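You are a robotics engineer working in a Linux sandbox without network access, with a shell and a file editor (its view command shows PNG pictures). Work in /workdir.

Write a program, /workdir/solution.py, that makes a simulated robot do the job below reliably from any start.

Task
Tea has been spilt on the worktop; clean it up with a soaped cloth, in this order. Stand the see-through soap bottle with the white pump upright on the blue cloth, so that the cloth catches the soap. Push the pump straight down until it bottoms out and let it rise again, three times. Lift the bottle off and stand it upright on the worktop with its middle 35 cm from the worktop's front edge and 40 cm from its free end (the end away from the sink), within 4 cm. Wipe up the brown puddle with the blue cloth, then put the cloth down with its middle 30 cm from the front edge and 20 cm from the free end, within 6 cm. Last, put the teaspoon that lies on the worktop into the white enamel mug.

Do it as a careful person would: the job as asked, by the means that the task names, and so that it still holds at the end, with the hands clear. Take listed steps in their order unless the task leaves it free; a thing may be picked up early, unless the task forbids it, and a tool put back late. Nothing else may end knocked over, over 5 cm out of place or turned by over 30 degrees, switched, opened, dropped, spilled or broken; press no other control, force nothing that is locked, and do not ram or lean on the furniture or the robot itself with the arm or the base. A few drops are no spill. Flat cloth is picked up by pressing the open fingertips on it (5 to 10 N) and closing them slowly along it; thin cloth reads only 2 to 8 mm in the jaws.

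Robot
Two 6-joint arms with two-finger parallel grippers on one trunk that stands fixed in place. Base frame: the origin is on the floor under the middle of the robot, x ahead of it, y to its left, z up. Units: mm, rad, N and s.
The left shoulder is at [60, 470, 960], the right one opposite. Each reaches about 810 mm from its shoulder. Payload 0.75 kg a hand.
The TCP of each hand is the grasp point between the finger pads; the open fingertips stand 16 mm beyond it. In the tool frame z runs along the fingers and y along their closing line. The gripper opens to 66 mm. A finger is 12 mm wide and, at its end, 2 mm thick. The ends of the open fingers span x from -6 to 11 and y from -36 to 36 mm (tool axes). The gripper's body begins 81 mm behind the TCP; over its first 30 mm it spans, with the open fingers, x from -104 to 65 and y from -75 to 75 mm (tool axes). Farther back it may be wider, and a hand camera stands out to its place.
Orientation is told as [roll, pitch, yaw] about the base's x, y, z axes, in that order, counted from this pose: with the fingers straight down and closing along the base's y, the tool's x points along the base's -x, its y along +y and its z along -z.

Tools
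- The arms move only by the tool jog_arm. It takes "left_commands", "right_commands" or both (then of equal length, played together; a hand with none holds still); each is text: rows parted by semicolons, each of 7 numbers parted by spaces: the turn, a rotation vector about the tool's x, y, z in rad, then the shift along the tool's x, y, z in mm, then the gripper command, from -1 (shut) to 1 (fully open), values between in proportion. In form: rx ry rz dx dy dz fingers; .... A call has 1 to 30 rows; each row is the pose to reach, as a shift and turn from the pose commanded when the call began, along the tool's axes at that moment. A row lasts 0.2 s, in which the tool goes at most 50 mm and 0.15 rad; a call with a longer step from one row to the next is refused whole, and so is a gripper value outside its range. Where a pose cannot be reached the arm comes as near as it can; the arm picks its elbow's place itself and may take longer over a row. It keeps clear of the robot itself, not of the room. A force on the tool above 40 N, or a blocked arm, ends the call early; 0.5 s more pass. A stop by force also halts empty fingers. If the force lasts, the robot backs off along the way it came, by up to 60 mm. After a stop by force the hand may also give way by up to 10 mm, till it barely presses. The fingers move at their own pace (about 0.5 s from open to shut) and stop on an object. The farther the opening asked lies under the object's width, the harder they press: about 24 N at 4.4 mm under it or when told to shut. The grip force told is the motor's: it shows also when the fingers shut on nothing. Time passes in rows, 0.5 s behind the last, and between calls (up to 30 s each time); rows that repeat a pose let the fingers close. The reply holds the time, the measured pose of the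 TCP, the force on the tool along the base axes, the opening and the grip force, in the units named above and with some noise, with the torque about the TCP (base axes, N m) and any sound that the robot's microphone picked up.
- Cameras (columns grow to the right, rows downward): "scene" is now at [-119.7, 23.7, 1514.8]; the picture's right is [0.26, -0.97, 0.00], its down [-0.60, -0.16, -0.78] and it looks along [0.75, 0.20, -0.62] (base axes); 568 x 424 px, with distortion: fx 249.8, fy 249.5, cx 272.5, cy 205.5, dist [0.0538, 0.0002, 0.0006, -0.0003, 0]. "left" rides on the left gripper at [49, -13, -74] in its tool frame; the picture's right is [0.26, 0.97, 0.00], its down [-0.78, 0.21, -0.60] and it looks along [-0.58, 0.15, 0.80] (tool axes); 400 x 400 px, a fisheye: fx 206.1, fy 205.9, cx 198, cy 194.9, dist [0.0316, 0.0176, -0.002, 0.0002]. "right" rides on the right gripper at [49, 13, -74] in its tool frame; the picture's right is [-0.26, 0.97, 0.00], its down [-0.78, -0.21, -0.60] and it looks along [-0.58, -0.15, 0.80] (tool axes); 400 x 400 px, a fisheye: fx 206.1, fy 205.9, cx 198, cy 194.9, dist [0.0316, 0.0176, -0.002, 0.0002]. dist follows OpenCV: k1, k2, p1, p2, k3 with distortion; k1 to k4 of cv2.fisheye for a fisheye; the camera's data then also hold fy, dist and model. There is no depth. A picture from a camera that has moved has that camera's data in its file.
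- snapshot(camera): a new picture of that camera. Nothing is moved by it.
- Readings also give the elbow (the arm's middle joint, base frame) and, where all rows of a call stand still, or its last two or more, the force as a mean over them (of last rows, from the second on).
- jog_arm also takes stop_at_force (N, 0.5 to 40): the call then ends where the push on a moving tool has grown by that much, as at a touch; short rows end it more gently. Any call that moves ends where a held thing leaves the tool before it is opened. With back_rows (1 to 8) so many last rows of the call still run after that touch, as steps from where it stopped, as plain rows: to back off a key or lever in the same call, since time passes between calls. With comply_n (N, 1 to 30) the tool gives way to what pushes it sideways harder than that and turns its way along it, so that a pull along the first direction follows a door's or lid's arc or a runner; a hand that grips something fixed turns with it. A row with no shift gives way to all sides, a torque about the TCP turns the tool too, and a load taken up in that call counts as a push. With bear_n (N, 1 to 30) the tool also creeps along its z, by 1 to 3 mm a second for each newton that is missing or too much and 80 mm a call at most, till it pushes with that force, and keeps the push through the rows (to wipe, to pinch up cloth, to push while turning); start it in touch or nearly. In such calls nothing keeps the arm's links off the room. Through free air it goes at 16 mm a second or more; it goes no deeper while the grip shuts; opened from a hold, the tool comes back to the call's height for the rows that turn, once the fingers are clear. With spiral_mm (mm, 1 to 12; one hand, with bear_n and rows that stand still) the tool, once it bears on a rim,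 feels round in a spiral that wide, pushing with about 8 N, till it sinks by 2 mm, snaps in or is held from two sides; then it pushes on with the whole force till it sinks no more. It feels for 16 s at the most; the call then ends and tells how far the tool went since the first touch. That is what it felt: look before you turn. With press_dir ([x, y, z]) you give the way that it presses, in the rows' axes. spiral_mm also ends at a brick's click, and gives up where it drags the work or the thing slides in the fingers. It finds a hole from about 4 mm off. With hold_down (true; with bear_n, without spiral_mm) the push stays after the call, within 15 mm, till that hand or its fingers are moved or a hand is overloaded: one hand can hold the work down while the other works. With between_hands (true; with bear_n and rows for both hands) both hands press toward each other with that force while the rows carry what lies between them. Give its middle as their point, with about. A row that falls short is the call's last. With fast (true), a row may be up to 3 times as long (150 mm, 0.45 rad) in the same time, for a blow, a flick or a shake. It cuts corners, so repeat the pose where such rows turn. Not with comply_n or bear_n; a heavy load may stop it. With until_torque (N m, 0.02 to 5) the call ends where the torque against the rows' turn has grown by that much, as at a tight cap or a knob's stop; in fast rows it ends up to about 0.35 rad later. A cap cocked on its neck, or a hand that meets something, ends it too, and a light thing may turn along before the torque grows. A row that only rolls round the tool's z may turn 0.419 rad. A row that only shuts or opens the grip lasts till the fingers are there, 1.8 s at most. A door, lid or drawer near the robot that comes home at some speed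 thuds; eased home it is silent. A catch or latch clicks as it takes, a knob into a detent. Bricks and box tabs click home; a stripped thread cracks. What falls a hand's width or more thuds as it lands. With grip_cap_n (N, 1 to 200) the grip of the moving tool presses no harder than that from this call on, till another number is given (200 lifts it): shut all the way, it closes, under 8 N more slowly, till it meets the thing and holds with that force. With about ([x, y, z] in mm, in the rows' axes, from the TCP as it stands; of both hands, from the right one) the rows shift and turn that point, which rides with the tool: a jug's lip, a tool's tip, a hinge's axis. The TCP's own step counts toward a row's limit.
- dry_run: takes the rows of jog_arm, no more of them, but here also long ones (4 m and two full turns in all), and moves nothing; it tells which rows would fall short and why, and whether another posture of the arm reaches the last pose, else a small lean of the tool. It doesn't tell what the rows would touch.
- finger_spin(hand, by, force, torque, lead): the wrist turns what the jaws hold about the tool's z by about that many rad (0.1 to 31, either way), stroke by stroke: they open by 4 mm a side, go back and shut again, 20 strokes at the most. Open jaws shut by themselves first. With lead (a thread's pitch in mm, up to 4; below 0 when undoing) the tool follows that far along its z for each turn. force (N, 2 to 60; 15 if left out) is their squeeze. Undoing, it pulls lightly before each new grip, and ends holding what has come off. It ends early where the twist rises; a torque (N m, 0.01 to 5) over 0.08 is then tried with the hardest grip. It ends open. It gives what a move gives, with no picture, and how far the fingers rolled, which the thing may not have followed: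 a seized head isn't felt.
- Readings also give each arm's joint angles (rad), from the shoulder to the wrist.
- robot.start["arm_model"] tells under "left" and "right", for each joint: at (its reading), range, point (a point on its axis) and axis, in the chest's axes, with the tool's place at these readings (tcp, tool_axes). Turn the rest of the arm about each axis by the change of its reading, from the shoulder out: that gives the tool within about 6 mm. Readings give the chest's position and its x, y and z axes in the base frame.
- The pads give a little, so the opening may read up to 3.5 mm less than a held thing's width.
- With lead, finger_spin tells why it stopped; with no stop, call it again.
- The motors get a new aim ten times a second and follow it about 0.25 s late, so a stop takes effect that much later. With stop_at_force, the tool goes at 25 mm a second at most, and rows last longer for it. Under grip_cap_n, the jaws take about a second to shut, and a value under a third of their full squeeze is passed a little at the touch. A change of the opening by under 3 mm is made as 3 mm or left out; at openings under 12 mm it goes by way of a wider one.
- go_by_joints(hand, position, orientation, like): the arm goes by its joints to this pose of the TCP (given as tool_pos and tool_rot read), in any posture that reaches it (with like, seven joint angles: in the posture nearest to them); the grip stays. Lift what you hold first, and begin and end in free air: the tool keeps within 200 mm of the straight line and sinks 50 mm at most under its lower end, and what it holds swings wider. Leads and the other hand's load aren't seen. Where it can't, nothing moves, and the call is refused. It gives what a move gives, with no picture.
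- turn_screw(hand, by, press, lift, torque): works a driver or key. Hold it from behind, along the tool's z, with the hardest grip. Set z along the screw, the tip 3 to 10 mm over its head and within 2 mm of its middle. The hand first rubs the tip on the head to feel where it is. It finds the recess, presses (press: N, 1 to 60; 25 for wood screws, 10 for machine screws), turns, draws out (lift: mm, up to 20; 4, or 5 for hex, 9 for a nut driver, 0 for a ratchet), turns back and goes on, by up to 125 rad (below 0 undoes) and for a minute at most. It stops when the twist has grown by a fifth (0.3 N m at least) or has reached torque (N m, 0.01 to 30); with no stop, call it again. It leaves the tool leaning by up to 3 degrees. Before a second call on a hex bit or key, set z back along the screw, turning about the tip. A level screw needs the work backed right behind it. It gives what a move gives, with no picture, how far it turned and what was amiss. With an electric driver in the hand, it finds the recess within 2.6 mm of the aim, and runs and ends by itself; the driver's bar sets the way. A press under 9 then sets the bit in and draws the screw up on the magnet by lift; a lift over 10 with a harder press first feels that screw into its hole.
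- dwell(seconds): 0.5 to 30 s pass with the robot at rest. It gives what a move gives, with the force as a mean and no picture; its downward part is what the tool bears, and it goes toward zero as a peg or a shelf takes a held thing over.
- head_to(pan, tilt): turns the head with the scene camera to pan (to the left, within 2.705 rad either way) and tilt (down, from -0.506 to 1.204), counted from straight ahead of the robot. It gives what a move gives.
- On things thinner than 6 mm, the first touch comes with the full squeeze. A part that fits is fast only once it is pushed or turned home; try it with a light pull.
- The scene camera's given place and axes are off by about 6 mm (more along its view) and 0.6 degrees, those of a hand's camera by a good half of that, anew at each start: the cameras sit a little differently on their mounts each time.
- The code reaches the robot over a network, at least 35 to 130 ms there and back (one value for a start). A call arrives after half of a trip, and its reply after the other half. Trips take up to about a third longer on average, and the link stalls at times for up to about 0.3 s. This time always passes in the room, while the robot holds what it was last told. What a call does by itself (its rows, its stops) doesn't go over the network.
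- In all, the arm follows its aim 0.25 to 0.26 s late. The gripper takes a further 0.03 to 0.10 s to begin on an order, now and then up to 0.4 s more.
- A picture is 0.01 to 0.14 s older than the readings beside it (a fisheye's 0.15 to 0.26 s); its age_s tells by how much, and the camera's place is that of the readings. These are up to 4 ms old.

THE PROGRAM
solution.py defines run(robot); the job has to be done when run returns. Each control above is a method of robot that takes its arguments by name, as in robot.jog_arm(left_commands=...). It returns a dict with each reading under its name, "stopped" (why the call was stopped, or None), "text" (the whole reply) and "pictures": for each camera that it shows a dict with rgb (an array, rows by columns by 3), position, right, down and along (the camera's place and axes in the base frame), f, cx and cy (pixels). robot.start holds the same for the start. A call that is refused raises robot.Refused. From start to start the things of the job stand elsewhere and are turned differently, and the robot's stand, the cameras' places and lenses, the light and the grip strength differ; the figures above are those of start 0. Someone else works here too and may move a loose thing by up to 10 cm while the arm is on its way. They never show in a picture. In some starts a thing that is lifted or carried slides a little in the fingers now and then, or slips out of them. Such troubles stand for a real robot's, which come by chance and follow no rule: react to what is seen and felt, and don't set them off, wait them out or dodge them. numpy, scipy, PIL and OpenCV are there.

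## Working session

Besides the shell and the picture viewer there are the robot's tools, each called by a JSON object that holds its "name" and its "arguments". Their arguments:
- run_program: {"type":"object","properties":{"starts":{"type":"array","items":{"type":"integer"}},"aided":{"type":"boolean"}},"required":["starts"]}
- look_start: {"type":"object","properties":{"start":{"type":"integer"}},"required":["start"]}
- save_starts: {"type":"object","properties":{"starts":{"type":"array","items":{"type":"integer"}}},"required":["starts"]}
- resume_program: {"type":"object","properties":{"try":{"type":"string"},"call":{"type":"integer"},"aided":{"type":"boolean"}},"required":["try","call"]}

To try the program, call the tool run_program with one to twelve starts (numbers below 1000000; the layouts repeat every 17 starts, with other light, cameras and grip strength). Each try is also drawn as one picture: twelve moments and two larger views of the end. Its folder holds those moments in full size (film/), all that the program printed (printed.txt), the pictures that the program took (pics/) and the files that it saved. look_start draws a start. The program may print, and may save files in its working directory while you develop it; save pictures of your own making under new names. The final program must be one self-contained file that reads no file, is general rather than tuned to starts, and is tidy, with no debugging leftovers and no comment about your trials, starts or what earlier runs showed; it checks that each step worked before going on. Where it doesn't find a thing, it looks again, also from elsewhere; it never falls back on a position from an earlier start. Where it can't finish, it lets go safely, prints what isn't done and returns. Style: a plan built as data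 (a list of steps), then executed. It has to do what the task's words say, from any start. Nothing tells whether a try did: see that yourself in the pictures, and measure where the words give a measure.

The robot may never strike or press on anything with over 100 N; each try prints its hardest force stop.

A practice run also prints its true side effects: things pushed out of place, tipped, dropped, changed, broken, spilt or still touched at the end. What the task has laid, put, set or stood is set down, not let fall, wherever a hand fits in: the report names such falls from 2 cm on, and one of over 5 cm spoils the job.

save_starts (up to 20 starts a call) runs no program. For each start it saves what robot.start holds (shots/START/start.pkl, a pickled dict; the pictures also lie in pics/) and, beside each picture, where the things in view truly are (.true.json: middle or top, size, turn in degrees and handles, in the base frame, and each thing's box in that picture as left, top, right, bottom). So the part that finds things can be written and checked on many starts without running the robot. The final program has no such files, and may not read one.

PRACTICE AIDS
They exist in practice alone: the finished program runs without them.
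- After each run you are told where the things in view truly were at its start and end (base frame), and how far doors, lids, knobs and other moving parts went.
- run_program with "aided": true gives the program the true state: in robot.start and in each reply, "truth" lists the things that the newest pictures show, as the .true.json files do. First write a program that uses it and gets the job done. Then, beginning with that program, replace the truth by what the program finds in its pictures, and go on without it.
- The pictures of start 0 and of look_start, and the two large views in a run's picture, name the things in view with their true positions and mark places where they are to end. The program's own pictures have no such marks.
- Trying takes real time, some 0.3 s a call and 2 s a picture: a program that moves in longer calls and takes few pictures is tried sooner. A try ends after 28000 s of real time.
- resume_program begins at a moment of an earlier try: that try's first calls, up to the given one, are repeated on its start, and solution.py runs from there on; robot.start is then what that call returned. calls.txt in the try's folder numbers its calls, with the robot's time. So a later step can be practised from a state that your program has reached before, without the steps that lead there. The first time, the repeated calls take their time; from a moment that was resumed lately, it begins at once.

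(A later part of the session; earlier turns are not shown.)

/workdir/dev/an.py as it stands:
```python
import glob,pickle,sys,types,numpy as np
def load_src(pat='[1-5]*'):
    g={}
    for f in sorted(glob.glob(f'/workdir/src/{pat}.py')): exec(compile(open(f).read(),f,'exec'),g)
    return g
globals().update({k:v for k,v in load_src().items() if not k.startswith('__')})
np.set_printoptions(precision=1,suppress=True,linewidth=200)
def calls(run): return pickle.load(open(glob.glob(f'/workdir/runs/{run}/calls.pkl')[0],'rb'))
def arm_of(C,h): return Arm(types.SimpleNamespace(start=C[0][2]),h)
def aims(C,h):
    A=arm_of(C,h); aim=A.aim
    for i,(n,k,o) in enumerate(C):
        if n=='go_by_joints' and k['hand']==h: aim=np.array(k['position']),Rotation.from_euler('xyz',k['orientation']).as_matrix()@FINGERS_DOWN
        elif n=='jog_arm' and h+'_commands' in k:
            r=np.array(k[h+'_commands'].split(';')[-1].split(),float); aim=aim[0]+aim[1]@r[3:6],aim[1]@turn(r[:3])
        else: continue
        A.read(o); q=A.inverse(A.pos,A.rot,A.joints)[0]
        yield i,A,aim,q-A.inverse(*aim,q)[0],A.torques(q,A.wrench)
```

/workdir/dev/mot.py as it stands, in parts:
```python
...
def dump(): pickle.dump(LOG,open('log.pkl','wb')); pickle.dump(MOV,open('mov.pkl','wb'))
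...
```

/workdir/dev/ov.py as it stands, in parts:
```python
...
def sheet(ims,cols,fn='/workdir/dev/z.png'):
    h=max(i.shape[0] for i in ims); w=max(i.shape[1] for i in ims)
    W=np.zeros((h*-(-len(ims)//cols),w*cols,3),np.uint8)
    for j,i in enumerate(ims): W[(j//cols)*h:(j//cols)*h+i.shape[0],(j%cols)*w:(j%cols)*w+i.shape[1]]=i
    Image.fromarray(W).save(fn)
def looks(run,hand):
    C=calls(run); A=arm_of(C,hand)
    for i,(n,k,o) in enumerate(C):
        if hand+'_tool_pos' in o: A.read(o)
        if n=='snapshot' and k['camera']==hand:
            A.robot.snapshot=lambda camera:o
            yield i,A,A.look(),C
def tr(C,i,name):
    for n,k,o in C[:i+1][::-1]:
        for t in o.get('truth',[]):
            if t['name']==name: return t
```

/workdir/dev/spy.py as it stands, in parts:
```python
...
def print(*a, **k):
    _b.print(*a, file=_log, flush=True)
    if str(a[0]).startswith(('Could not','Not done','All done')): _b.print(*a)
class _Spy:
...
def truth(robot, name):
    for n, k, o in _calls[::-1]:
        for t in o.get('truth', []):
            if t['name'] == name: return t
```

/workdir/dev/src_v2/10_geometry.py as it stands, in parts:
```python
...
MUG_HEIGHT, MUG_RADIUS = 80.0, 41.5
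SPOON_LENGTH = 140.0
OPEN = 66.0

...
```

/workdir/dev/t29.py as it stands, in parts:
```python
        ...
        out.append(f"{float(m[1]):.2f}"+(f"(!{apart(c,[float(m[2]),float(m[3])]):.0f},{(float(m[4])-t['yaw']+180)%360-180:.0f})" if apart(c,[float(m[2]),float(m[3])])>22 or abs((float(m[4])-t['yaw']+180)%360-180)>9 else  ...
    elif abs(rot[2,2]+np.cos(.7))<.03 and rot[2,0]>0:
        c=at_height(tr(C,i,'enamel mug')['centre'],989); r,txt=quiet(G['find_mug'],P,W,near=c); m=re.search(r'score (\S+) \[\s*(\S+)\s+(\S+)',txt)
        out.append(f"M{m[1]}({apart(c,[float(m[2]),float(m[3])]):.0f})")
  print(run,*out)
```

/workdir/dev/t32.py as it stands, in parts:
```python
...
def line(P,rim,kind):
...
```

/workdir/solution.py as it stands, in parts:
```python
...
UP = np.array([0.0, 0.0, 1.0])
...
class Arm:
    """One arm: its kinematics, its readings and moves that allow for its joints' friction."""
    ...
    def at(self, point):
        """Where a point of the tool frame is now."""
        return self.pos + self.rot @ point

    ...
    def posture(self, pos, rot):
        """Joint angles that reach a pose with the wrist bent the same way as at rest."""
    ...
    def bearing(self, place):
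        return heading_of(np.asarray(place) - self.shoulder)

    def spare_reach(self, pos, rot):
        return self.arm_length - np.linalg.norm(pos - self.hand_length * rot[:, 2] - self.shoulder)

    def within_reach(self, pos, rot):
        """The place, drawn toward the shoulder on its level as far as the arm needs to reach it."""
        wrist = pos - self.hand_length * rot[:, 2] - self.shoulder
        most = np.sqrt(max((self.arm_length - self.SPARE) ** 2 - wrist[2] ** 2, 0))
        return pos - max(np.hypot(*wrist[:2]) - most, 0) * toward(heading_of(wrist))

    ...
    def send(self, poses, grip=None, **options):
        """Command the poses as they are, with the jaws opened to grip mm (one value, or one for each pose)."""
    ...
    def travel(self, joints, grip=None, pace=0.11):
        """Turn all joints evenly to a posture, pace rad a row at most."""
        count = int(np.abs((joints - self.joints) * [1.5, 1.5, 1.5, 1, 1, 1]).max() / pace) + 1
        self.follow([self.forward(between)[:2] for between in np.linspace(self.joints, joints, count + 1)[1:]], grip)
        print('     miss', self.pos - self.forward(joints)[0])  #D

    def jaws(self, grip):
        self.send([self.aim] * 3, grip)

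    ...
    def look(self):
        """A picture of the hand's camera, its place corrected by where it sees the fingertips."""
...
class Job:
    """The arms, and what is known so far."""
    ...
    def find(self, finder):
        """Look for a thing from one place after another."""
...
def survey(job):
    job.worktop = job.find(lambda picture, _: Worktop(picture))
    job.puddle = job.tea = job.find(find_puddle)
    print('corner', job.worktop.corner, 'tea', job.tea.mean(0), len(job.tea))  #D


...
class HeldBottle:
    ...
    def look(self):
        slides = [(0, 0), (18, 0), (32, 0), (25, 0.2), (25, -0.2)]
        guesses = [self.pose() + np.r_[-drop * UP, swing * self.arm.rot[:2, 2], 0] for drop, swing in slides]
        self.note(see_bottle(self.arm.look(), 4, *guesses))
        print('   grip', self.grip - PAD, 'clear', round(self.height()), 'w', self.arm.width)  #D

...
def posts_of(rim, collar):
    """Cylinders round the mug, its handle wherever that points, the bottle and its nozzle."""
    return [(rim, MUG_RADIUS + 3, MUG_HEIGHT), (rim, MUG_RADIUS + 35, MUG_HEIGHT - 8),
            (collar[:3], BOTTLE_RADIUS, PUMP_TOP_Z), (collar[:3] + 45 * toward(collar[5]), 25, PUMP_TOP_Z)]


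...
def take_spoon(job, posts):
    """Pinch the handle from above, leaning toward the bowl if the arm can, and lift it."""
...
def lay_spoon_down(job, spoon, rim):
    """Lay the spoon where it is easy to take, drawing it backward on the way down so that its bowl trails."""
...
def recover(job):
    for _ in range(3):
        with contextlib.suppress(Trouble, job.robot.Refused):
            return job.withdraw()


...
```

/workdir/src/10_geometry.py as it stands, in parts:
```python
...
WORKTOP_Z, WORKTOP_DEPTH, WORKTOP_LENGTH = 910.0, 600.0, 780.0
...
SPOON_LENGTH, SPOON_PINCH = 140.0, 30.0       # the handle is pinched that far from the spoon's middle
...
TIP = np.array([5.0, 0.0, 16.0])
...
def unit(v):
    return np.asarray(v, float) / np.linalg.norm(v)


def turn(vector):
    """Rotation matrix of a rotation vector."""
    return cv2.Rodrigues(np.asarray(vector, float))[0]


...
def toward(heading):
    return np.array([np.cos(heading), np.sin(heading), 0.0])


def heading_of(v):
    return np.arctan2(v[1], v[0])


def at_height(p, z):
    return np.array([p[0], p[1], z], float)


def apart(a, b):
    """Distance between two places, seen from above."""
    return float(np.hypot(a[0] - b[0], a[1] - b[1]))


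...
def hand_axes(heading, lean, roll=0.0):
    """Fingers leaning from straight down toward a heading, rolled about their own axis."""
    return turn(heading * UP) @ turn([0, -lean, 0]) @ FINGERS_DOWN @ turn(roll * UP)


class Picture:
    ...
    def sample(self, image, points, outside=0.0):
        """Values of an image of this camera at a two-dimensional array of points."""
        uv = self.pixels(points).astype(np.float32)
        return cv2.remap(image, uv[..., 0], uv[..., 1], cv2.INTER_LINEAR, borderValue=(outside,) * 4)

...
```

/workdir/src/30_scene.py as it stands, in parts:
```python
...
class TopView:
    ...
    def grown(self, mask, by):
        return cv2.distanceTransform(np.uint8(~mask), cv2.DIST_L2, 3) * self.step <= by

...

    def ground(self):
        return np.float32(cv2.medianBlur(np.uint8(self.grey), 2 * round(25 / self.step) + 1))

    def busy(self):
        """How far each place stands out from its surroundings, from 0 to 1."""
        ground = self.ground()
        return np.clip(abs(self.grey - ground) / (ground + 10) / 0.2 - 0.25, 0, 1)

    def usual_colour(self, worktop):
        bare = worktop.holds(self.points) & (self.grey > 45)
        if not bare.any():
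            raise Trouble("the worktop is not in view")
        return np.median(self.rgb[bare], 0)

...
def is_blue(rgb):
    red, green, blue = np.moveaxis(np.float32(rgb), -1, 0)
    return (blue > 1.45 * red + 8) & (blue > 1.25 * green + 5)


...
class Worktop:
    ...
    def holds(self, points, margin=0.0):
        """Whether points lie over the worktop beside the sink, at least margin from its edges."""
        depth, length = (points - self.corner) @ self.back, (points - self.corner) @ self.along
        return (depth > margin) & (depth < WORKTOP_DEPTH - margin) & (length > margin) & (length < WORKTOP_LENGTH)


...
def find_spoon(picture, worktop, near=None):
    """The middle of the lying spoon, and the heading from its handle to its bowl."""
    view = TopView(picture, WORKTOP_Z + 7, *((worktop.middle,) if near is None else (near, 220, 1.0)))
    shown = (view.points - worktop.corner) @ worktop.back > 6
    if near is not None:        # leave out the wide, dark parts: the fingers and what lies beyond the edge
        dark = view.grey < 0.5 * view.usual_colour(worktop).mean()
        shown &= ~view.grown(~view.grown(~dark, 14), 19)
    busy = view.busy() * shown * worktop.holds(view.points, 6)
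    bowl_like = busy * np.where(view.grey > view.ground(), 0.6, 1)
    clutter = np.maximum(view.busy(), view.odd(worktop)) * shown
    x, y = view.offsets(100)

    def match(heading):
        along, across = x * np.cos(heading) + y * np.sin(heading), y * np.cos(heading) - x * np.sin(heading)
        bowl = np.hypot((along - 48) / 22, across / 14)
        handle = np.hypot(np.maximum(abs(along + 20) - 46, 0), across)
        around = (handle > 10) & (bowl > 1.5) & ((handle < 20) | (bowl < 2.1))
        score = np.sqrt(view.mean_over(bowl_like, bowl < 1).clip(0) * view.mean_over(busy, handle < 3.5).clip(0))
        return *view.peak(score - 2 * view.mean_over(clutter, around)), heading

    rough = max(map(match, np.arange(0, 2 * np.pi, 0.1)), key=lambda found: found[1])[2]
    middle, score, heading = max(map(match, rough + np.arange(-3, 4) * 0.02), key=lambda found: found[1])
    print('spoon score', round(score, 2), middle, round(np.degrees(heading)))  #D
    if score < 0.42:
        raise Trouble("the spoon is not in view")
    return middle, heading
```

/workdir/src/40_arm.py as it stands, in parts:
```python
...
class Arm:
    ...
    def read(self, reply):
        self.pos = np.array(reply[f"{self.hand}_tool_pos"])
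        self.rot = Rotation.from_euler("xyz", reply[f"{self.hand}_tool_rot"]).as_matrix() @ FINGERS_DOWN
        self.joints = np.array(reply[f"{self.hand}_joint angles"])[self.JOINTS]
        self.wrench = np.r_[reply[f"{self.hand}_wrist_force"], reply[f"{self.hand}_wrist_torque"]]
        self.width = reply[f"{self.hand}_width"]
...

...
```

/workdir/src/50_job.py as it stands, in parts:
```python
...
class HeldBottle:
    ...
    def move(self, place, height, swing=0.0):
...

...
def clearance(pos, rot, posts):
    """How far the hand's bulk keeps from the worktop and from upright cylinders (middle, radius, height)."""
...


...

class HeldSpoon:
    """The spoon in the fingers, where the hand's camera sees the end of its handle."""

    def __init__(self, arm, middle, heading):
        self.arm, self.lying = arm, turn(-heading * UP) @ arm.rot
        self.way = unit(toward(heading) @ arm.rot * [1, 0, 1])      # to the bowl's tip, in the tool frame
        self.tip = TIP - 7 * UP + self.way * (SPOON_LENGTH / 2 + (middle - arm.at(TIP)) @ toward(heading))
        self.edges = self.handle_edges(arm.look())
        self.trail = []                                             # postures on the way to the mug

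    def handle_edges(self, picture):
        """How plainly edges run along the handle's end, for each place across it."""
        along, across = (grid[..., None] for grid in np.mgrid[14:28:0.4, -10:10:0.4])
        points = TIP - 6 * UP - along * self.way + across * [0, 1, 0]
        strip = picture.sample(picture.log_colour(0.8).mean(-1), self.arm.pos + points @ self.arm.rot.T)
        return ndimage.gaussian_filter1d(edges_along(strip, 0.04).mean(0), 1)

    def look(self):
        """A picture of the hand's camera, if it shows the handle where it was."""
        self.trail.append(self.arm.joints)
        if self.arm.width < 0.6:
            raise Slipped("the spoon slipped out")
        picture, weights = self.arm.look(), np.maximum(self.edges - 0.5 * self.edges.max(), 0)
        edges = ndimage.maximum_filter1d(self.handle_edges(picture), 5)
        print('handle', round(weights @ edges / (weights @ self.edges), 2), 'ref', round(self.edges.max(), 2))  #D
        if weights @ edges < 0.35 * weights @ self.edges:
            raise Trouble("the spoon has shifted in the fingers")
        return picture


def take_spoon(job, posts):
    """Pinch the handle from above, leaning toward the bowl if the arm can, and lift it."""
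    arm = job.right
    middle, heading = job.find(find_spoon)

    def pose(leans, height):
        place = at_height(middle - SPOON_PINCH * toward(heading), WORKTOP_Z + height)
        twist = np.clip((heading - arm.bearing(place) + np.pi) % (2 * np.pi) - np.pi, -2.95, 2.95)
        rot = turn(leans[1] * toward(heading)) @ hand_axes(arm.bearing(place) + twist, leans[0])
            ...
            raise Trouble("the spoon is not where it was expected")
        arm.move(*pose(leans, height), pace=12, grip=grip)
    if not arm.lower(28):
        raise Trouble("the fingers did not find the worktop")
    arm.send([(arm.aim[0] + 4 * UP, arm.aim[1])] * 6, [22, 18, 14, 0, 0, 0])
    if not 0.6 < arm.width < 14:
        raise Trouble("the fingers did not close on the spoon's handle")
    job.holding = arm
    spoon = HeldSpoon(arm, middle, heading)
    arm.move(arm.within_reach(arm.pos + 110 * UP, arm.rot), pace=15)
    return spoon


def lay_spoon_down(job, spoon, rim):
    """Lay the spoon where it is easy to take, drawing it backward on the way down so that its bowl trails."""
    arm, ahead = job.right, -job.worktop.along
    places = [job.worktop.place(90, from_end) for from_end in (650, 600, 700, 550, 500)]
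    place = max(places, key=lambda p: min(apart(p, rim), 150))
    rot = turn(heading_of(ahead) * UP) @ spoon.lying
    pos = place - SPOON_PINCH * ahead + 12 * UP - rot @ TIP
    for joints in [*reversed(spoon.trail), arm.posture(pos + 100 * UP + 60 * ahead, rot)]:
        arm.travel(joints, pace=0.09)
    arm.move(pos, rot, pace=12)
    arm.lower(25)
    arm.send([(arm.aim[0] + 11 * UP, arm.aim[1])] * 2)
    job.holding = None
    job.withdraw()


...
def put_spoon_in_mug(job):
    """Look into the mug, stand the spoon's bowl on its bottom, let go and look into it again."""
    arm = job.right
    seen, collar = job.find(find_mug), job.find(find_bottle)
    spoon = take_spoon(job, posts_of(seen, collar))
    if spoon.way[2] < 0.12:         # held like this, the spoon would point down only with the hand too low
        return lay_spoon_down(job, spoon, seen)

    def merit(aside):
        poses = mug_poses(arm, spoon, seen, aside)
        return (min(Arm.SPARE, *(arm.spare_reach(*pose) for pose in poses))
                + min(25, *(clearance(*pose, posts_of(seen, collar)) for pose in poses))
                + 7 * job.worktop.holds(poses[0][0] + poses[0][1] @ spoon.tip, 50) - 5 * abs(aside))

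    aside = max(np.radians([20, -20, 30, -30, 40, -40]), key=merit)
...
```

View /workdir/dev/z.png

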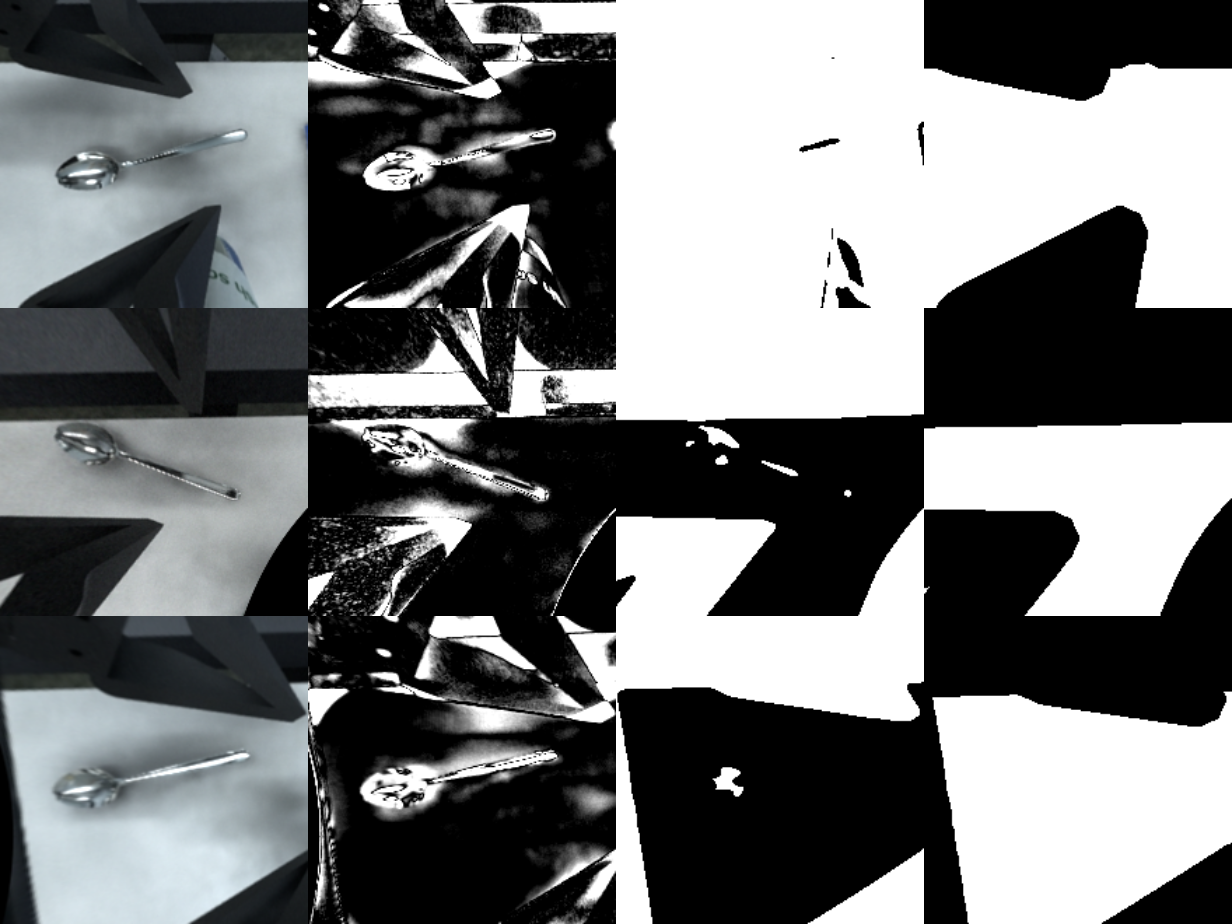

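```bash
cd /workdir && python - <<'E'
p='src/30_scene.py'; s=open(p).read()
s=s.replace("bare = worktop.holds(self.points) & (self.grey > 45)\n","bare = worktop.holds(self.points) & (self.grey > 45) & ~is_blue(self.rgb)\n")
s=s.replace('''    def ground(self):
        return np.float32(cv2.medianBlur(np.uint8(self.grey), 2 * round(25 / self.step) + 1))

    def busy(self):
        """How far each place stands out from its surroundings, from 0 to 1."""
        ground = self.ground()
''','''    def paint_over(self, mask):
        """Give the places of a mask the shade of the nearest place outside it."""
        self.grey = self.grey[tuple(ndimage.distance_transform_edt(mask, return_distances=False, return_indices=True))]

    def ground(self):
        return np.float32(cv2.medianBlur(np.uint8(self.grey), 2 * round(25 / self.step) + 1))

    def busy(self):
        """How far each place stands out from its surroundings, from 0 to 1."""
        ground = self.ground()
''')
s=s.replace('''        shown &= ~view.grown(~view.grown(~dark, 14), 19)
''','''        shown &= ~view.grown(~view.grown(~dark, 14), 19)
        view.paint_over(~shown)
''')
open(p,'w').write(s)
E
cd dev; python t29.py 013_start{0,4,13} 014_start{4,7,13,16,12} 015_start{9,10} 2>&1 | sed 's/ M[^ ]*//g' | cut -c1-220
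```

```text
Traceback (most recent call last):
  File "/workdir/dev/t29.py", line 25, in <module>
    out.append(f"M{m[1]}({apart(c,[float(m[2]),float(m[3])]):.0f})")
                   ~^^^
TypeError: 'NoneType' object is not subscriptable
```

```bash
cd /workdir/dev; python - <<'E'
s=open('t29.py').read()
a=s.index('    elif abs(rot[2,2]'); b=s.index('  print(run,*out)')
open('t29.py','w').write(s[:a]+s[b:])
E
python t29.py 013_start{0,4,13} 014_start{4,7,13,16,12} 015_start{9,10} 2>&1 | cut -c1-220
cd ..; cat > dev/e9.py <<'E'

def run(robot):
    global FORCE, VAR
    robot = _Spy(robot)
    job = Job(robot); survey(job); arm = job.right
    rim, collar = job.find(find_mug), job.find(find_bottle)
    for k in range(9):
        FORCE = [(0.3, -0.3), (-0.1, 0.3), (0.1, -0.25)][k // 3]; VAR = k % 3
        try:
            t0 = truth(robot, 'teaspoon')
            n = len(_calls)
            spoon = take_spoon(job, posts_of(rim, collar))
            P = [(o['right_width'], o['right_grip_force'], o['right_tool_pos'][2], [t for t in o['truth'] if t['name'] == 'teaspoon'][0]) for _, kk, o in _calls[n:] if 'right_commands' in kk and o['right_width'] < 12]
            print('STAT', VAR, FORCE, 'tilt0', t0['tilt'], [(w, g, z, q['tilt'], q['foot_top_z']) for w, g, z, q in P[-2:]])
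            lay_spoon_down(job, spoon, rim)
        except Trouble as e:
            arm.look()
            print('STAT', VAR, FORCE, 'tilt0', t0['tilt'], e, truth(robot, 'teaspoon')['tilt'], len(_calls))
            job.holding = None; recover(job)
    _pk.dump(_calls, open('calls.pkl', 'wb'))
E
cat src/[1-5]*.py dev/spy.py dev/e9.py | python -c "
import sys
s=sys.stdin.read()
s=s.replace(\"    print('leans'\",\"    leans = FORCE\n    print('leans'\")
s=s.replace('''    arm.send([(arm.aim[0] + 4 * UP, arm.aim[1])] * 6, [22, 18, 14, 0, 0, 0])
''','''    if VAR == 0:
        arm.send([(arm.aim[0] + 4 * UP, arm.aim[1])] * 6, [22, 18, 14, 0, 0, 0])
    elif VAR == 1:
        arm.send([arm.aim] * 6, [22, 18, 14, 14, 14, 14])
        arm.jaws(0)
    else:
        arm.send([arm.aim] * 4, 0, grip_cap_n=6)
        arm.send([arm.aim] * 3, 0, grip_cap_n=200)
''')
open('solution.py','w').write(s)"; python -m py_compile solution.py
```

```text
013_start0 0.72 0.68
013_start4 0.83 0.61
013_start13 0.78 0.65
014_start4 0.73 0.59 0.77 0.69 0.81 0.72 0.78 0.68
014_start7 0.78 0.36(!234,103) 0.74 0.76 0.81 0.59 0.81 0.63 0.79 0.63 0.79 0.66
014_start13 0.83 0.78 0.84 0.75 0.67 0.74 0.68 0.57 0.67 0.54 0.68 0.56
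014_start16 0.81 0.68 0.82 0.41 0.71 0.66
014_start12 0.69 0.66
015_start9 0.86 0.69 0.88 0.75 0.87 0.66 0.86 0.65 0.86 0.71 0.86 0.73 0.85 0.70 0.86 0.69
015_start10 0.73 0.77 0.89 0.76 0.86 0.69 0.88 0.70 0.88 0.31(!11,-168) 0.85 0.77 0.86 0.73 0.87 0.70
```

{"name": "run_program", "arguments": {"starts": [5,6,14], "aided": true}}

```text
start 5: the program ran to its end; ended at 311 s after 175 calls; force stops 0; side effects: none; picture: runs/016_start5/film.png
truly, at the start (base frame, mm): soap pump bottle middle [450.0, 20.0, 991.0], turned 90.0 degrees; microfibre cloth middle [446.0, 241.0, 913.0], its own corners [[589.0, 115.0, 913.0], [575.0, 374.0, 913.0], [312.0, 363.0, 913.0], [327.0, 104.0, 914.0]], 100% lying open; soap pump middle [441.0, 20.0, 1104.0], slid to -0.0 (shut 0.0, open 13.0); left sink unit worktop top [588.0, 93.0, 910.0], turned -90.0 degrees; teaspoon middle [320.0, -161.0, 917.0], turned 59.0 degrees; enamel mug middle [559.0, -152.0, 950.0], turned 162.0 degrees
truly, at the end (base frame, mm): soap pump bottle middle [450.0, 20.0, 991.0], turned 90.0 degrees; microfibre cloth middle [446.0, 241.0, 913.0], its own corners [[589.0, 115.0, 913.0], [575.0, 374.0, 913.0], [312.0, 363.0, 913.0], [327.0, 104.0, 914.0]], 100% lying open; soap pump middle [441.0, 20.0, 1104.0], slid to -0.0 (shut 0.0, open 13.0); left sink unit worktop top [588.0, 93.0, 910.0], turned -90.0 degrees; teaspoon middle [344.0, -173.0, 917.0], turned 100.0 degrees; enamel mug middle [559.0, -152.0, 950.0], turned 162.0 degrees
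truly, parts that move: soap pump slides from 0 (shut) to 13 (open) mm: -0 at the start, -0 to -0 on the way, -0 at the end; glass cleaner trigger turns from 0 (shut) to 20 (open) degrees: -0 at the start, -0 to -0 on the way, -0 at the end

start 6: the program ran to its end; ended at 344 s after 195 calls; force stops 0; side effects: none; picture: runs/016_start6/film.png
truly, at the start (base frame, mm): soap pump bottle middle [450.0, 20.0, 991.0], turned 90.0 degrees; microfibre cloth middle [446.0, 241.0, 913.0], its own corners [[589.0, 115.0, 913.0], [575.0, 374.0, 913.0], [312.0, 363.0, 913.0], [327.0, 104.0, 914.0]], 100% lying open; soap pump middle [441.0, 20.0, 1104.0], slid to -0.0 (shut 0.0, open 13.0); left sink unit worktop top [588.0, 93.0, 910.0], turned -90.0 degrees; teaspoon middle [355.0, -175.0, 917.0], turned 94.0 degrees; enamel mug middle [549.0, -107.0, 950.0], turned -164.0 degrees
truly, at the end (base frame, mm): soap pump bottle middle [450.0, 20.0, 991.0], turned 90.0 degrees; microfibre cloth middle [446.0, 241.0, 913.0], its own corners [[589.0, 115.0, 913.0], [575.0, 374.0, 913.0], [312.0, 363.0, 913.0], [327.0, 104.0, 914.0]], 100% lying open; soap pump middle [441.0, 20.0, 1104.0], slid to -0.0 (shut 0.0, open 13.0); left sink unit worktop top [588.0, 93.0, 910.0], turned -90.0 degrees; teaspoon middle [365.0, -175.0, 917.0], turned 93.0 degrees; enamel mug middle [549.0, -107.0, 950.0], turned -164.0 degrees
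truly, parts that move: soap pump slides from 0 (shut) to 13 (open) mm: -0 at the start, -0 to -0 on the way, -0 at the end; glass cleaner trigger turns from 0 (shut) to 20 (open) degrees: -0 at the start, -0 to -0 on the way, -0 at the end

start 14: the program ran to its end; ended at 333 s after 165 calls; force stops 0; side effects: none; picture: runs/016_start14/film.png
truly, at the start (base frame, mm): soap pump bottle middle [500.0, 70.0, 991.0], turned 90.0 degrees; microfibre cloth middle [496.0, 291.0, 913.0], its own corners [[639.0, 165.0, 913.0], [625.0, 424.0, 913.0], [362.0, 413.0, 913.0], [377.0, 154.0, 914.0]], 100% lying open; soap pump middle [491.0, 70.0, 1104.0], slid to -0.0 (shut 0.0, open 13.0); left sink unit worktop top [638.0, 143.0, 910.0], turned -90.0 degrees; teaspoon middle [396.0, -146.0, 917.0], turned 136.0 degrees; enamel mug middle [600.0, -119.0, 950.0], turned -98.0 degrees
truly, at the end (base frame, mm): soap pump bottle middle [500.0, 70.0, 991.0], turned 90.0 degrees; microfibre cloth middle [496.0, 291.0, 913.0], its own corners [[639.0, 165.0, 913.0], [625.0, 424.0, 913.0], [362.0, 413.0, 913.0], [377.0, 154.0, 914.0]], 100% lying open; soap pump middle [491.0, 70.0, 1104.0], slid to -0.0 (shut 0.0, open 13.0); left sink unit worktop top [638.0, 143.0, 910.0], turned -90.0 degrees; teaspoon middle [445.0, -124.0, 917.0], turned 123.0 degrees; enamel mug middle [600.0, -119.0, 950.0], turned -98.0 degrees
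truly, parts that move: soap pump slides from 0 (shut) to 13 (open) mm: -0 at the start, -0 to -0 on the way, -0 at the end; glass cleaner trigger turns from 0 (shut) to 20 (open) degrees: -0 at the start, -0 to -0 on the way, -0 at the end
```

```bash
cd /workdir && for s in 5 6 14; do echo "-- $s"; grep STAT runs/016_start$s/log.txt | sed 's/\.0\([],]\)/\1/g; s/STAT //' | cut -c1-130; done
```

```text
-- 5
0 (0.3, -0.3) tilt0 0 [(1.6, 33.4, 932.9, 77, [900, 941]), (1.6, 32.4, 1039.2, 78, [1006, 1046])]
1 (0.3, -0.3) tilt0 0 the spoon is not where it was expected 0 34
2 (0.3, -0.3) tilt0 0 [(2.7, 33.5, 928.7, 20, [905, 929]), (0, 25.3, 1037.7, 18, [906, 929])]
0 (-0.1, 0.3) tilt0 18 [(1.4, 33.1, 927.3, 67, [900, 943]), (1.4, 33.4, 1034.6, 67, [1008, 1050])]
1 (-0.1, 0.3) tilt0 18 the fingers did not close on the spoon's handle 13 96
2 (-0.1, 0.3) tilt0 13 the fingers did not close on the spoon's handle 3 113
0 (0.1, -0.25) tilt0 3 stopped in row 5 (right hand): the held thing left the tool; the commanded pose is now the measured one 18 
1 (0.1, -0.25) tilt0 18 [(1.4, 33.4, 929.6, 80, [900, 941]), (1.4, 33.2, 1035.8, 81, [1006, 1046])]
2 (0.1, -0.25) tilt0 18 [(2, 8.9, 929.9, 80, [900, 941]), (2, 8.2, 1037.4, 81, [1008, 1048])]
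-- 6
0 (0.3, -0.3) tilt0 0 [(1.8, 27.9, 934.2, 46, [902, 935]), (1.1, 28.1, 1041.6, 73, [1006, 1046])]
1 (0.3, -0.3) tilt0 13 [(1.4, 28.3, 931.7, 74, [900, 941]), (1.4, 28.4, 1040.7, 74, [1009, 1049])]
2 (0.3, -0.3) tilt0 18 stopped in row 2 (right hand): the held thing left the tool; the commanded pose is now the measured one 18 
0 (-0.1, 0.3) tilt0 18 [(6.8, 28.2, 926.5, 11, [907, 927]), (6.8, 28.2, 1034.9, 11, [1016, 1035])]
0 (-0.1, 0.3) tilt0 18 stopped in row 3 (right hand): the held thing left the tool; the commanded pose is now the measured one 176
1 (-0.1, 0.3) tilt0 176 [(1.1, 28.1, 925.3, 111, [904, 943]), (1.1, 27.8, 1032.7, 112, [1012, 1050])]
2 (-0.1, 0.3) tilt0 176 the fingers did not close on the spoon's handle 113 120
0 (0.1, -0.25) tilt0 176 [(1.4, 27.9, 927.5, 101, [903, 945]), (1.4, 27.6, 1036, 100, [1012, 1053])]
1 (0.1, -0.25) tilt0 0 [(6.8, 28.5, 928.2, 8, [908, 926]), (6.8, 28.1, 1034.3, 8, [1013, 1032])]
2 (0.1, -0.25) tilt0 13 [(6.8, 20.6, 927.6, 2, [909, 925]), (6.5, 20.2, 1035.3, 1, [1017, 1032])]
-- 14
0 (0.3, -0.3) tilt0 0 the fingers did not close on the spoon's handle 0 19
1 (0.3, -0.3) tilt0 0 the fingers did not close on the spoon's handle 0 36
2 (0.3, -0.3) tilt0 5 the fingers did not close on the spoon's handle 5 53
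0 (-0.1, 0.3) tilt0 18 [(7, 32, 931.5, 13, [907, 928]), (7, 31.8, 1036.4, 14, [1012, 1033])]
0 (-0.1, 0.3) tilt0 18 the right arm cannot reach there 14 70
1 (-0.1, 0.3) tilt0 13 [(1.2, 32.4, 930.7, 75, [900, 941]), (1.2, 31.9, 1041.3, 75, [1010, 1051])]
1 (-0.1, 0.3) tilt0 13 the right arm cannot reach there 75 90
2 (-0.1, 0.3) tilt0 176 stopped in row 5 (right hand): the held thing left the tool; the commanded pose is now the measured one 18
0 (0.1, -0.25) tilt0 18 the fingers did not close on the spoon's handle 18 130
1 (0.1, -0.25) tilt0 18 the fingers did not close on the spoon's handle 18 146
2 (0.1, -0.25) tilt0 18 the fingers did not close on the spoon's handle 13 163
```

```bash
cd /workdir/dev && cat > t37.py <<'E'
from ov import *
import io,contextlib
ims=[]
def get(run):
  with contextlib.redirect_stdout(io.StringIO()): return [(i,A.pos.copy(),A.rot.copy(),A.width,P,C) for i,A,P,C in looks(run,'right')]
# lying spoon seen from the side (lookouts and leaning looks): vertical plane through its true axis
for run in ('014_start1','016_start14','016_start6'):
  R=[]
  for hand in ('right','left'):
    with contextlib.redirect_stdout(io.StringIO()): LL=[(i,P,C) for i,A,P,C in looks(run,hand)]
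    for i,P,C in LL:
        t=tr(C,i,'teaspoon'); c=np.array(t['centre']); h=toward(np.radians(t['yaw'])); d=unit(P.eye-c)
        R.append((abs(d@np.cross(UP,h))*(t['tilt']<6)*(c[2]<920)*(np.linalg.norm(P.eye-c)<330),i,P,c,h))
  for s,i,P,c,h in sorted(R,key=lambda r:-r[0])[:2]:
    z,u=np.mgrid[50:-50:-.25,-90:90:.25]; print(run,i,round(s,2))
    ims.append(P.sample(P.rgb,c+u[...,None]*h+z[...,None]*UP))
# failed pinches
for run,idx in (('016_start14',(19,36,53,130)),):
    for i,pos,rot,w,P,C in get(run):
        if w<.5 and len(ims)<10: ims.append(np.hstack([cv2.resize(P.rgb[80:280,110:290],None,fx=2,fy=2)]))
a,b=ims[:6],ims[6:]
sheet(a+[np.hstack(b[:2]),np.hstack(b[2:4])],2)
E
python t37.py
```

```text
014_start1 27 0.15
014_start1 18 0.15
016_start14 43 0.32
016_start14 52 0.32
016_start6 182 0.27
016_start6 10 0.25
```

View /workdir/dev/z.png

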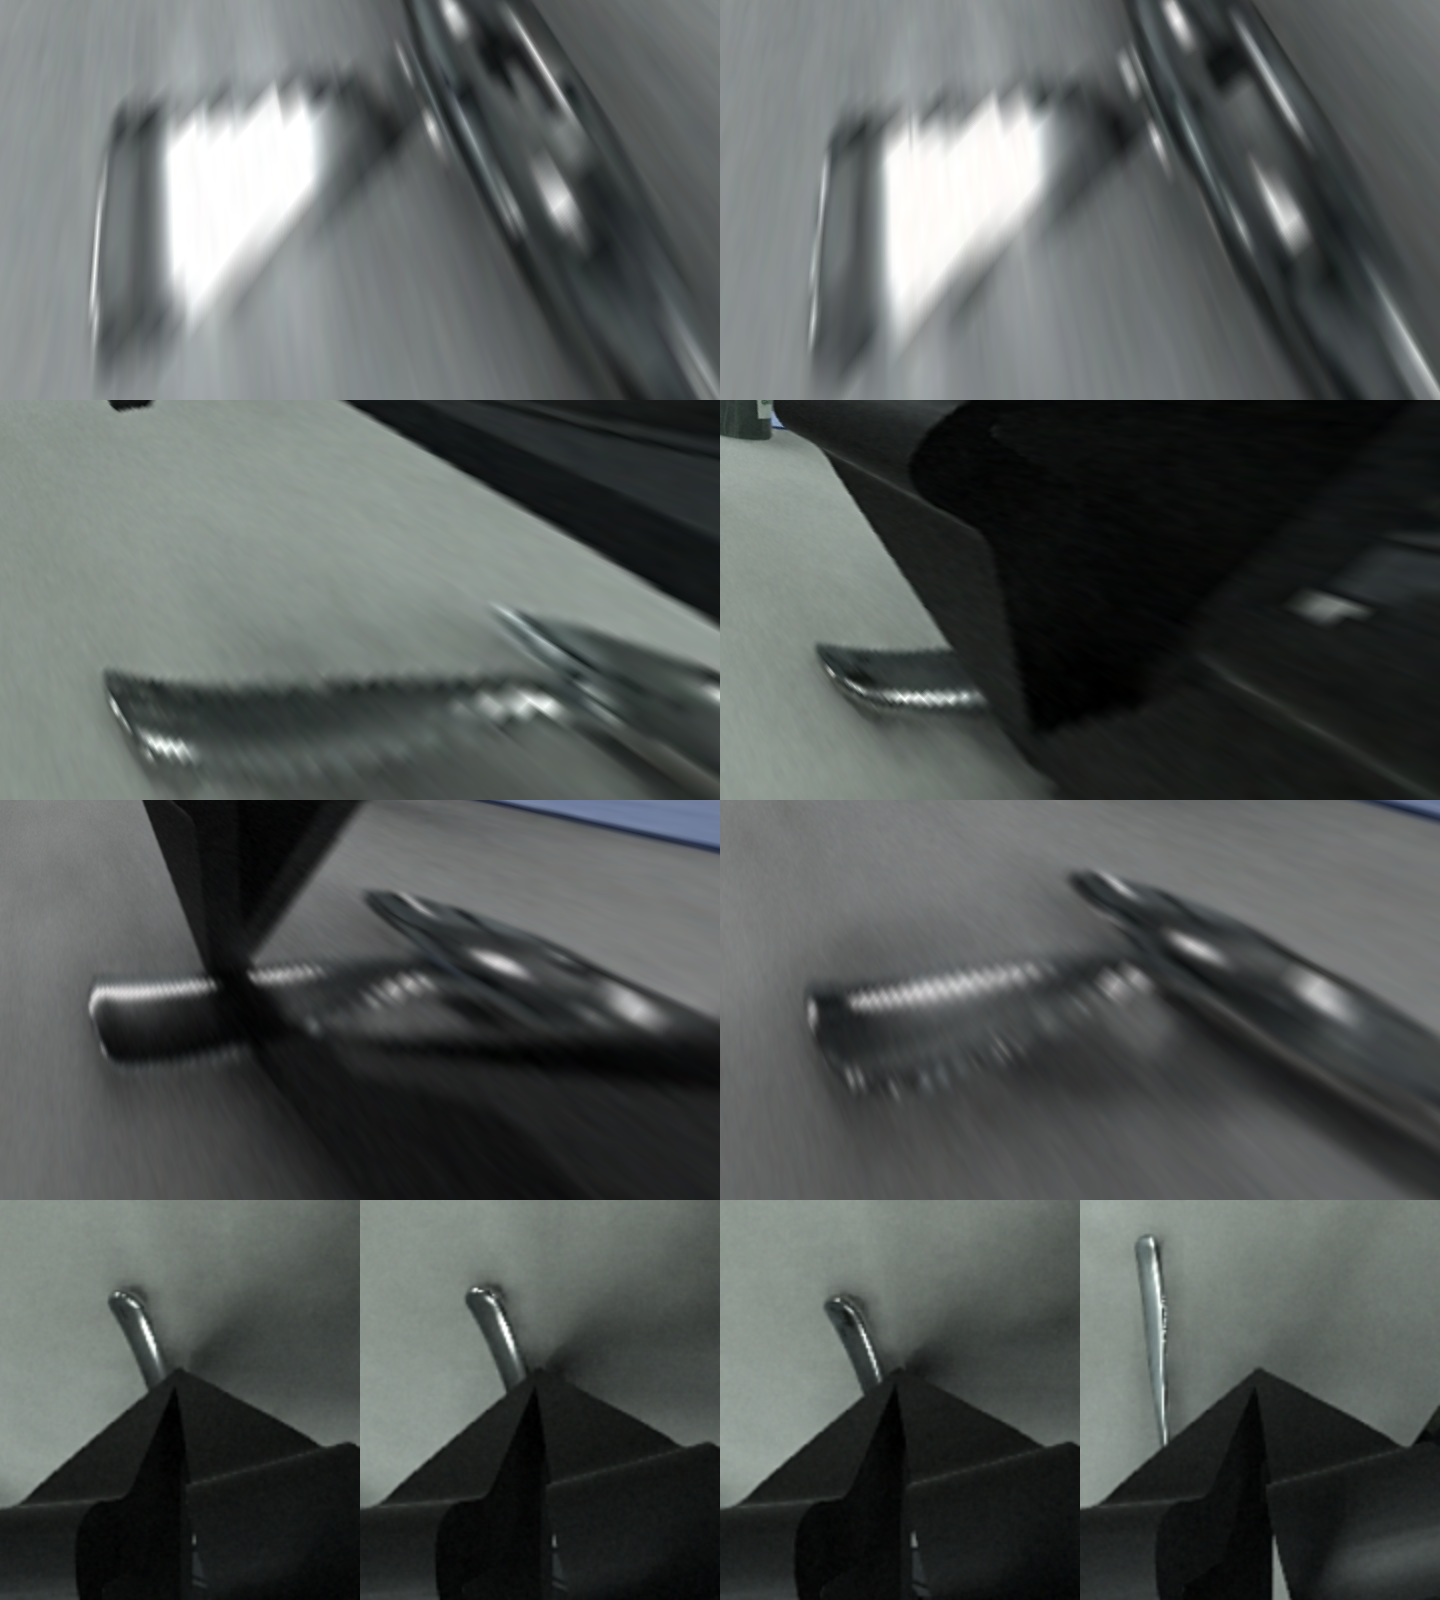

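```bash
cd /workdir/dev && cat > t38.py <<'E'
from ov import *
import io,contextlib
ims=[]
def get(run):
  with contextlib.redirect_stdout(io.StringIO()): return [(i,A.pos.copy(),A.rot.copy(),A.width,P,C) for i,A,P,C in looks(run,'right')]
for run in ('016_start5','016_start6','013_start4'):
    for i,pos,rot,w,P,C in get(run):
        if .5<w<2.5 and pos[2]<945:
            t=tr(C,i,'teaspoon'); c=np.array(t['centre']); h=toward(np.radians(t['yaw'])); print(run,i,t['tilt'],t['size'],round((c-(pos+rot@TIP))@h))
            v,u=np.mgrid[-22:22:.2,-85:85:.2]
            im=P.sample(P.rgb,at_height(c,914)+u[...,None]*h+v[...,None]*np.cross(UP,h)); im=np.uint8(np.clip(im*1.5,0,255))
            for k in range(-80,81,10): cv2.line(im,(int((k+85)*5),0),(int((k+85)*5),8 if k else 25),(255,255,0),1)
            ims.append(im)
sheet(ims[:8],2)
E
python t38.py
```

```text
016_start5 16 77 [140.0, 29.0, 14.0] 18
016_start5 72 67 [140.0, 29.0, 14.0] 35
016_start5 143 80 [140.0, 29.0, 14.0] 29
016_start5 165 80 [140.0, 29.0, 14.0] 29
016_start6 16 46 [140.0, 29.0, 14.0] 30
016_start6 37 74 [140.0, 29.0, 14.0] 30
016_start6 94 111 [140.0, 29.0, 14.0] 38
016_start6 134 101 [140.0, 29.0, 14.0] 38
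013_start4 143 92 [140.0, 29.0, 14.0] 26
```

View /workdir/dev/z.png

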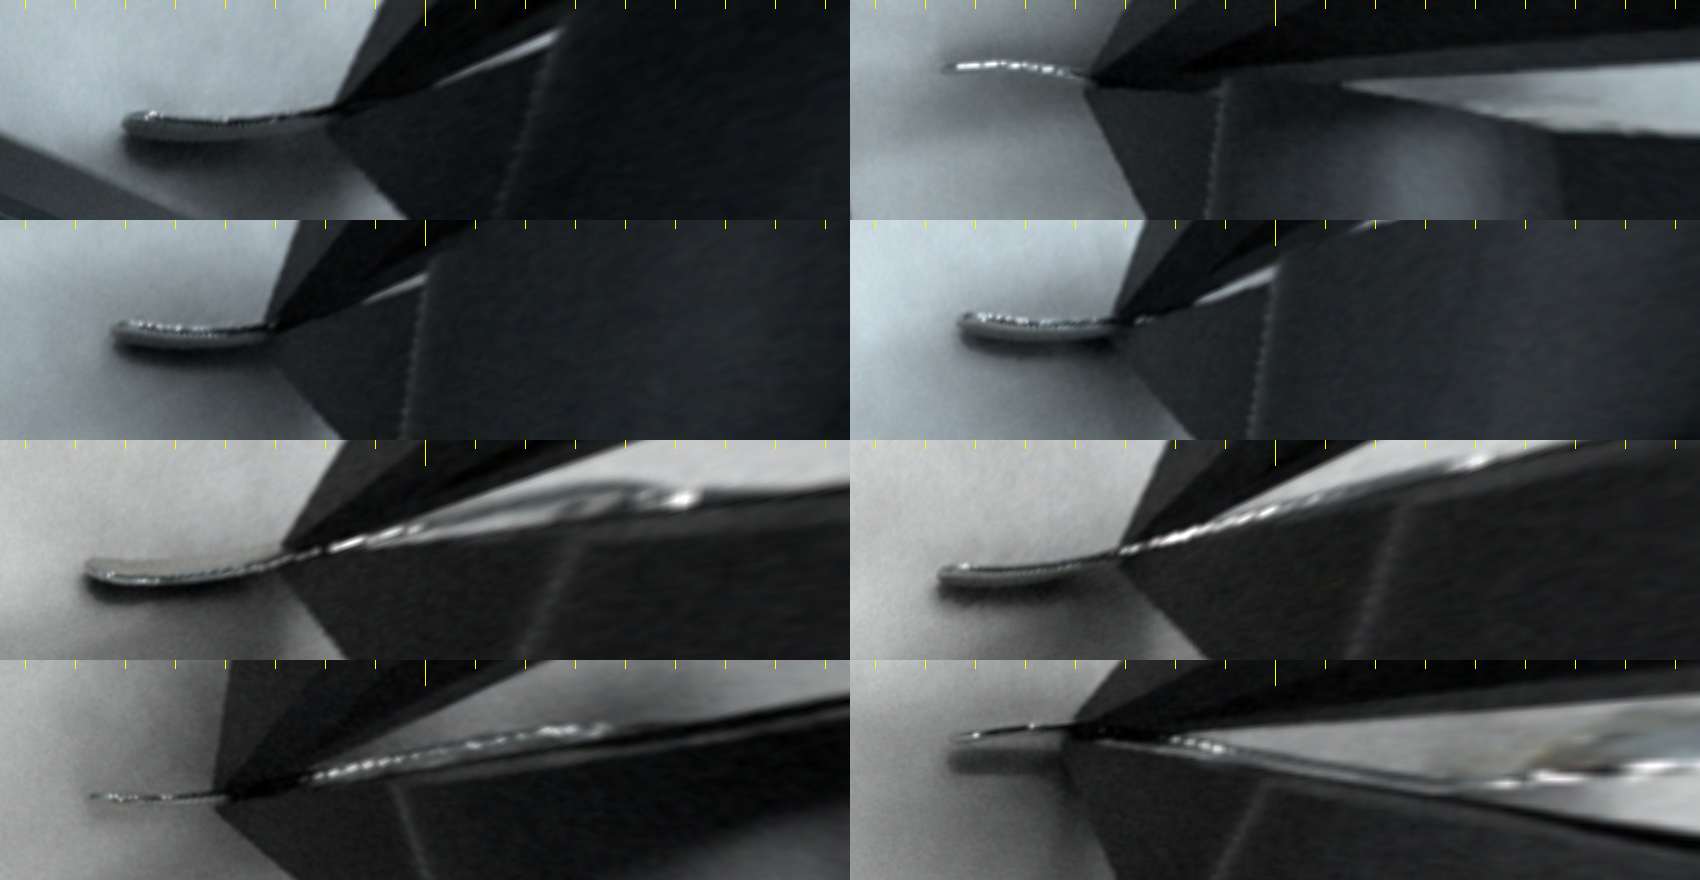

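```bash
cd /workdir && python - <<'E'
p='src/50_job.py'; s=open(p).read()
a=s.index('class HeldSpoon:'); b=s.index('    def handle_edges(')
s=s[:a]+'''class HeldSpoon:
    """The spoon in the fingers, where the hand's camera sees the end of its handle."""

    def __init__(self, arm, middle, heading, leans):
        self.arm, self.leans = arm, leans
        self.way = unit(toward(heading) @ arm.rot * [1, 0, 1])      # to the bowl's tip, in the tool frame
        self.tip = TIP - 7 * UP + self.way * (SPOON_LENGTH / 2 + (middle - arm.at(TIP)) @ toward(heading))
        self.edges = self.handle_edges(arm.look())
        self.trail = []                                             # postures on the way to the mug

'''+s[b:]
s=s.replace("np.mgrid[14:28:0.4, -10:10:0.4]","np.mgrid[18:36:0.4, -10:10:0.4]")
a=s.index('def take_spoon(job, posts):'); b=s.index("    print('leans'")
s=s[:a]+'''def is_handy(leans):
    """Whether a pinch, leaning so far toward the bowl and to a side, will let the bowl hang into the mug."""
    return leans[0] > 0.12 and abs(leans[1]) < 0.12


def take_spoon(job, posts):
    """Pinch the handle from above and lift it. An awkward pinch goes near the neck, which lies higher."""
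    arm = job.right
    middle, heading = job.find(find_spoon)

    def pose(leans, height):
        place = at_height(middle + (-18 if is_handy(leans) else 3) * toward(heading), WORKTOP_Z + height)
        twist = np.clip((heading - arm.bearing(place) + np.pi) % (2 * np.pi) - np.pi, -2.95, 2.95)
        rot = turn(leans[1] * toward(heading)) @ hand_axes(arm.bearing(place) + twist, leans[0])
        return place - rot @ TIP, rot

    def merit(leans):
        return (2 * min(arm.spare_reach(*pose(leans, 15)), Arm.SPARE) + 5 * min(clearance(*pose(leans, 0), posts), 12)
                + 8 * is_handy(leans) - 20 * abs(leans[0] - 0.3) - 150 * abs(leans[1]))

    leans = max(itertools.product(np.arange(-0.6, 0.5, 0.05), np.arange(-0.3, 0.31, 0.05)), key=merit)
'''+s[b:]
s=s.replace("spoon = HeldSpoon(arm, middle, heading)","spoon = HeldSpoon(arm, middle, heading, leans)")
s=s.replace('''    places = [job.worktop.place(90, from_end) for from_end in (650, 600, 700, 550, 500)]
    place = max(places, key=lambda p: min(apart(p, rim), 150))
    rot = turn(heading_of(ahead) * UP) @ spoon.lying
    pos = place - SPOON_PINCH * ahead + 12 * UP - rot @ TIP
    for joints in [*reversed(spoon.trail), arm.posture(pos + 100 * UP + 60 * ahead, rot)]:
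        arm.travel(joints, pace=0.09)
    arm.move(pos, rot, pace=12)
''','''    places = [job.worktop.place(90, from_end) for from_end in (660, 610, 710, 560, 510)]
    rot = hand_axes(heading_of(ahead), max(spoon.leans[0], -0.3))
    pos = max(places, key=lambda place: min(apart(place, rim), 150)) + 12 * UP - rot @ TIP
    above = arm.posture(arm.within_reach(pos + 100 * UP + 60 * ahead, rot), rot)
    for joints in [*reversed(spoon.trail), above]:
        arm.travel(joints, pace=0.09)
    arm.move(arm.within_reach(pos, rot), rot, pace=12)
''')
s=s.replace("    if spoon.way[2] < 0.12:         # held like this, the spoon would point down only with the hand too low\n","    if not is_handy(spoon.leans):\n")
open(p,'w').write(s)
p='src/10_geometry.py'; s=open(p).read()
import re
s=re.sub(r"SPOON_LENGTH, SPOON_PINCH = .*\n","SPOON_LENGTH = 140.0\n",s)
open(p,'w').write(s)
E
grep -n SPOON_PINCH src/*.py; sed -i 's/FORCE = \[.*k \/\/ 3\]; VAR = k % 3/FORCE = [(0.3, -0.3), (-0.1, 0.3), (0.1, -0.25), (-0.55, 0.1), (0.3, 0.1)][k % 5]; VAR = 0/; s/range(9)/range(10)/' dev/e9.py
cat src/[1-5]*.py dev/spy.py dev/e9.py | python -c "
import sys
s=sys.stdin.read()
s=s.replace(\"    print('leans'\",\"    leans = FORCE\n    print('leans'\")
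open('solution.py','w').write(s)"; python -m py_compile solution.py
```

```text
(no output)
```

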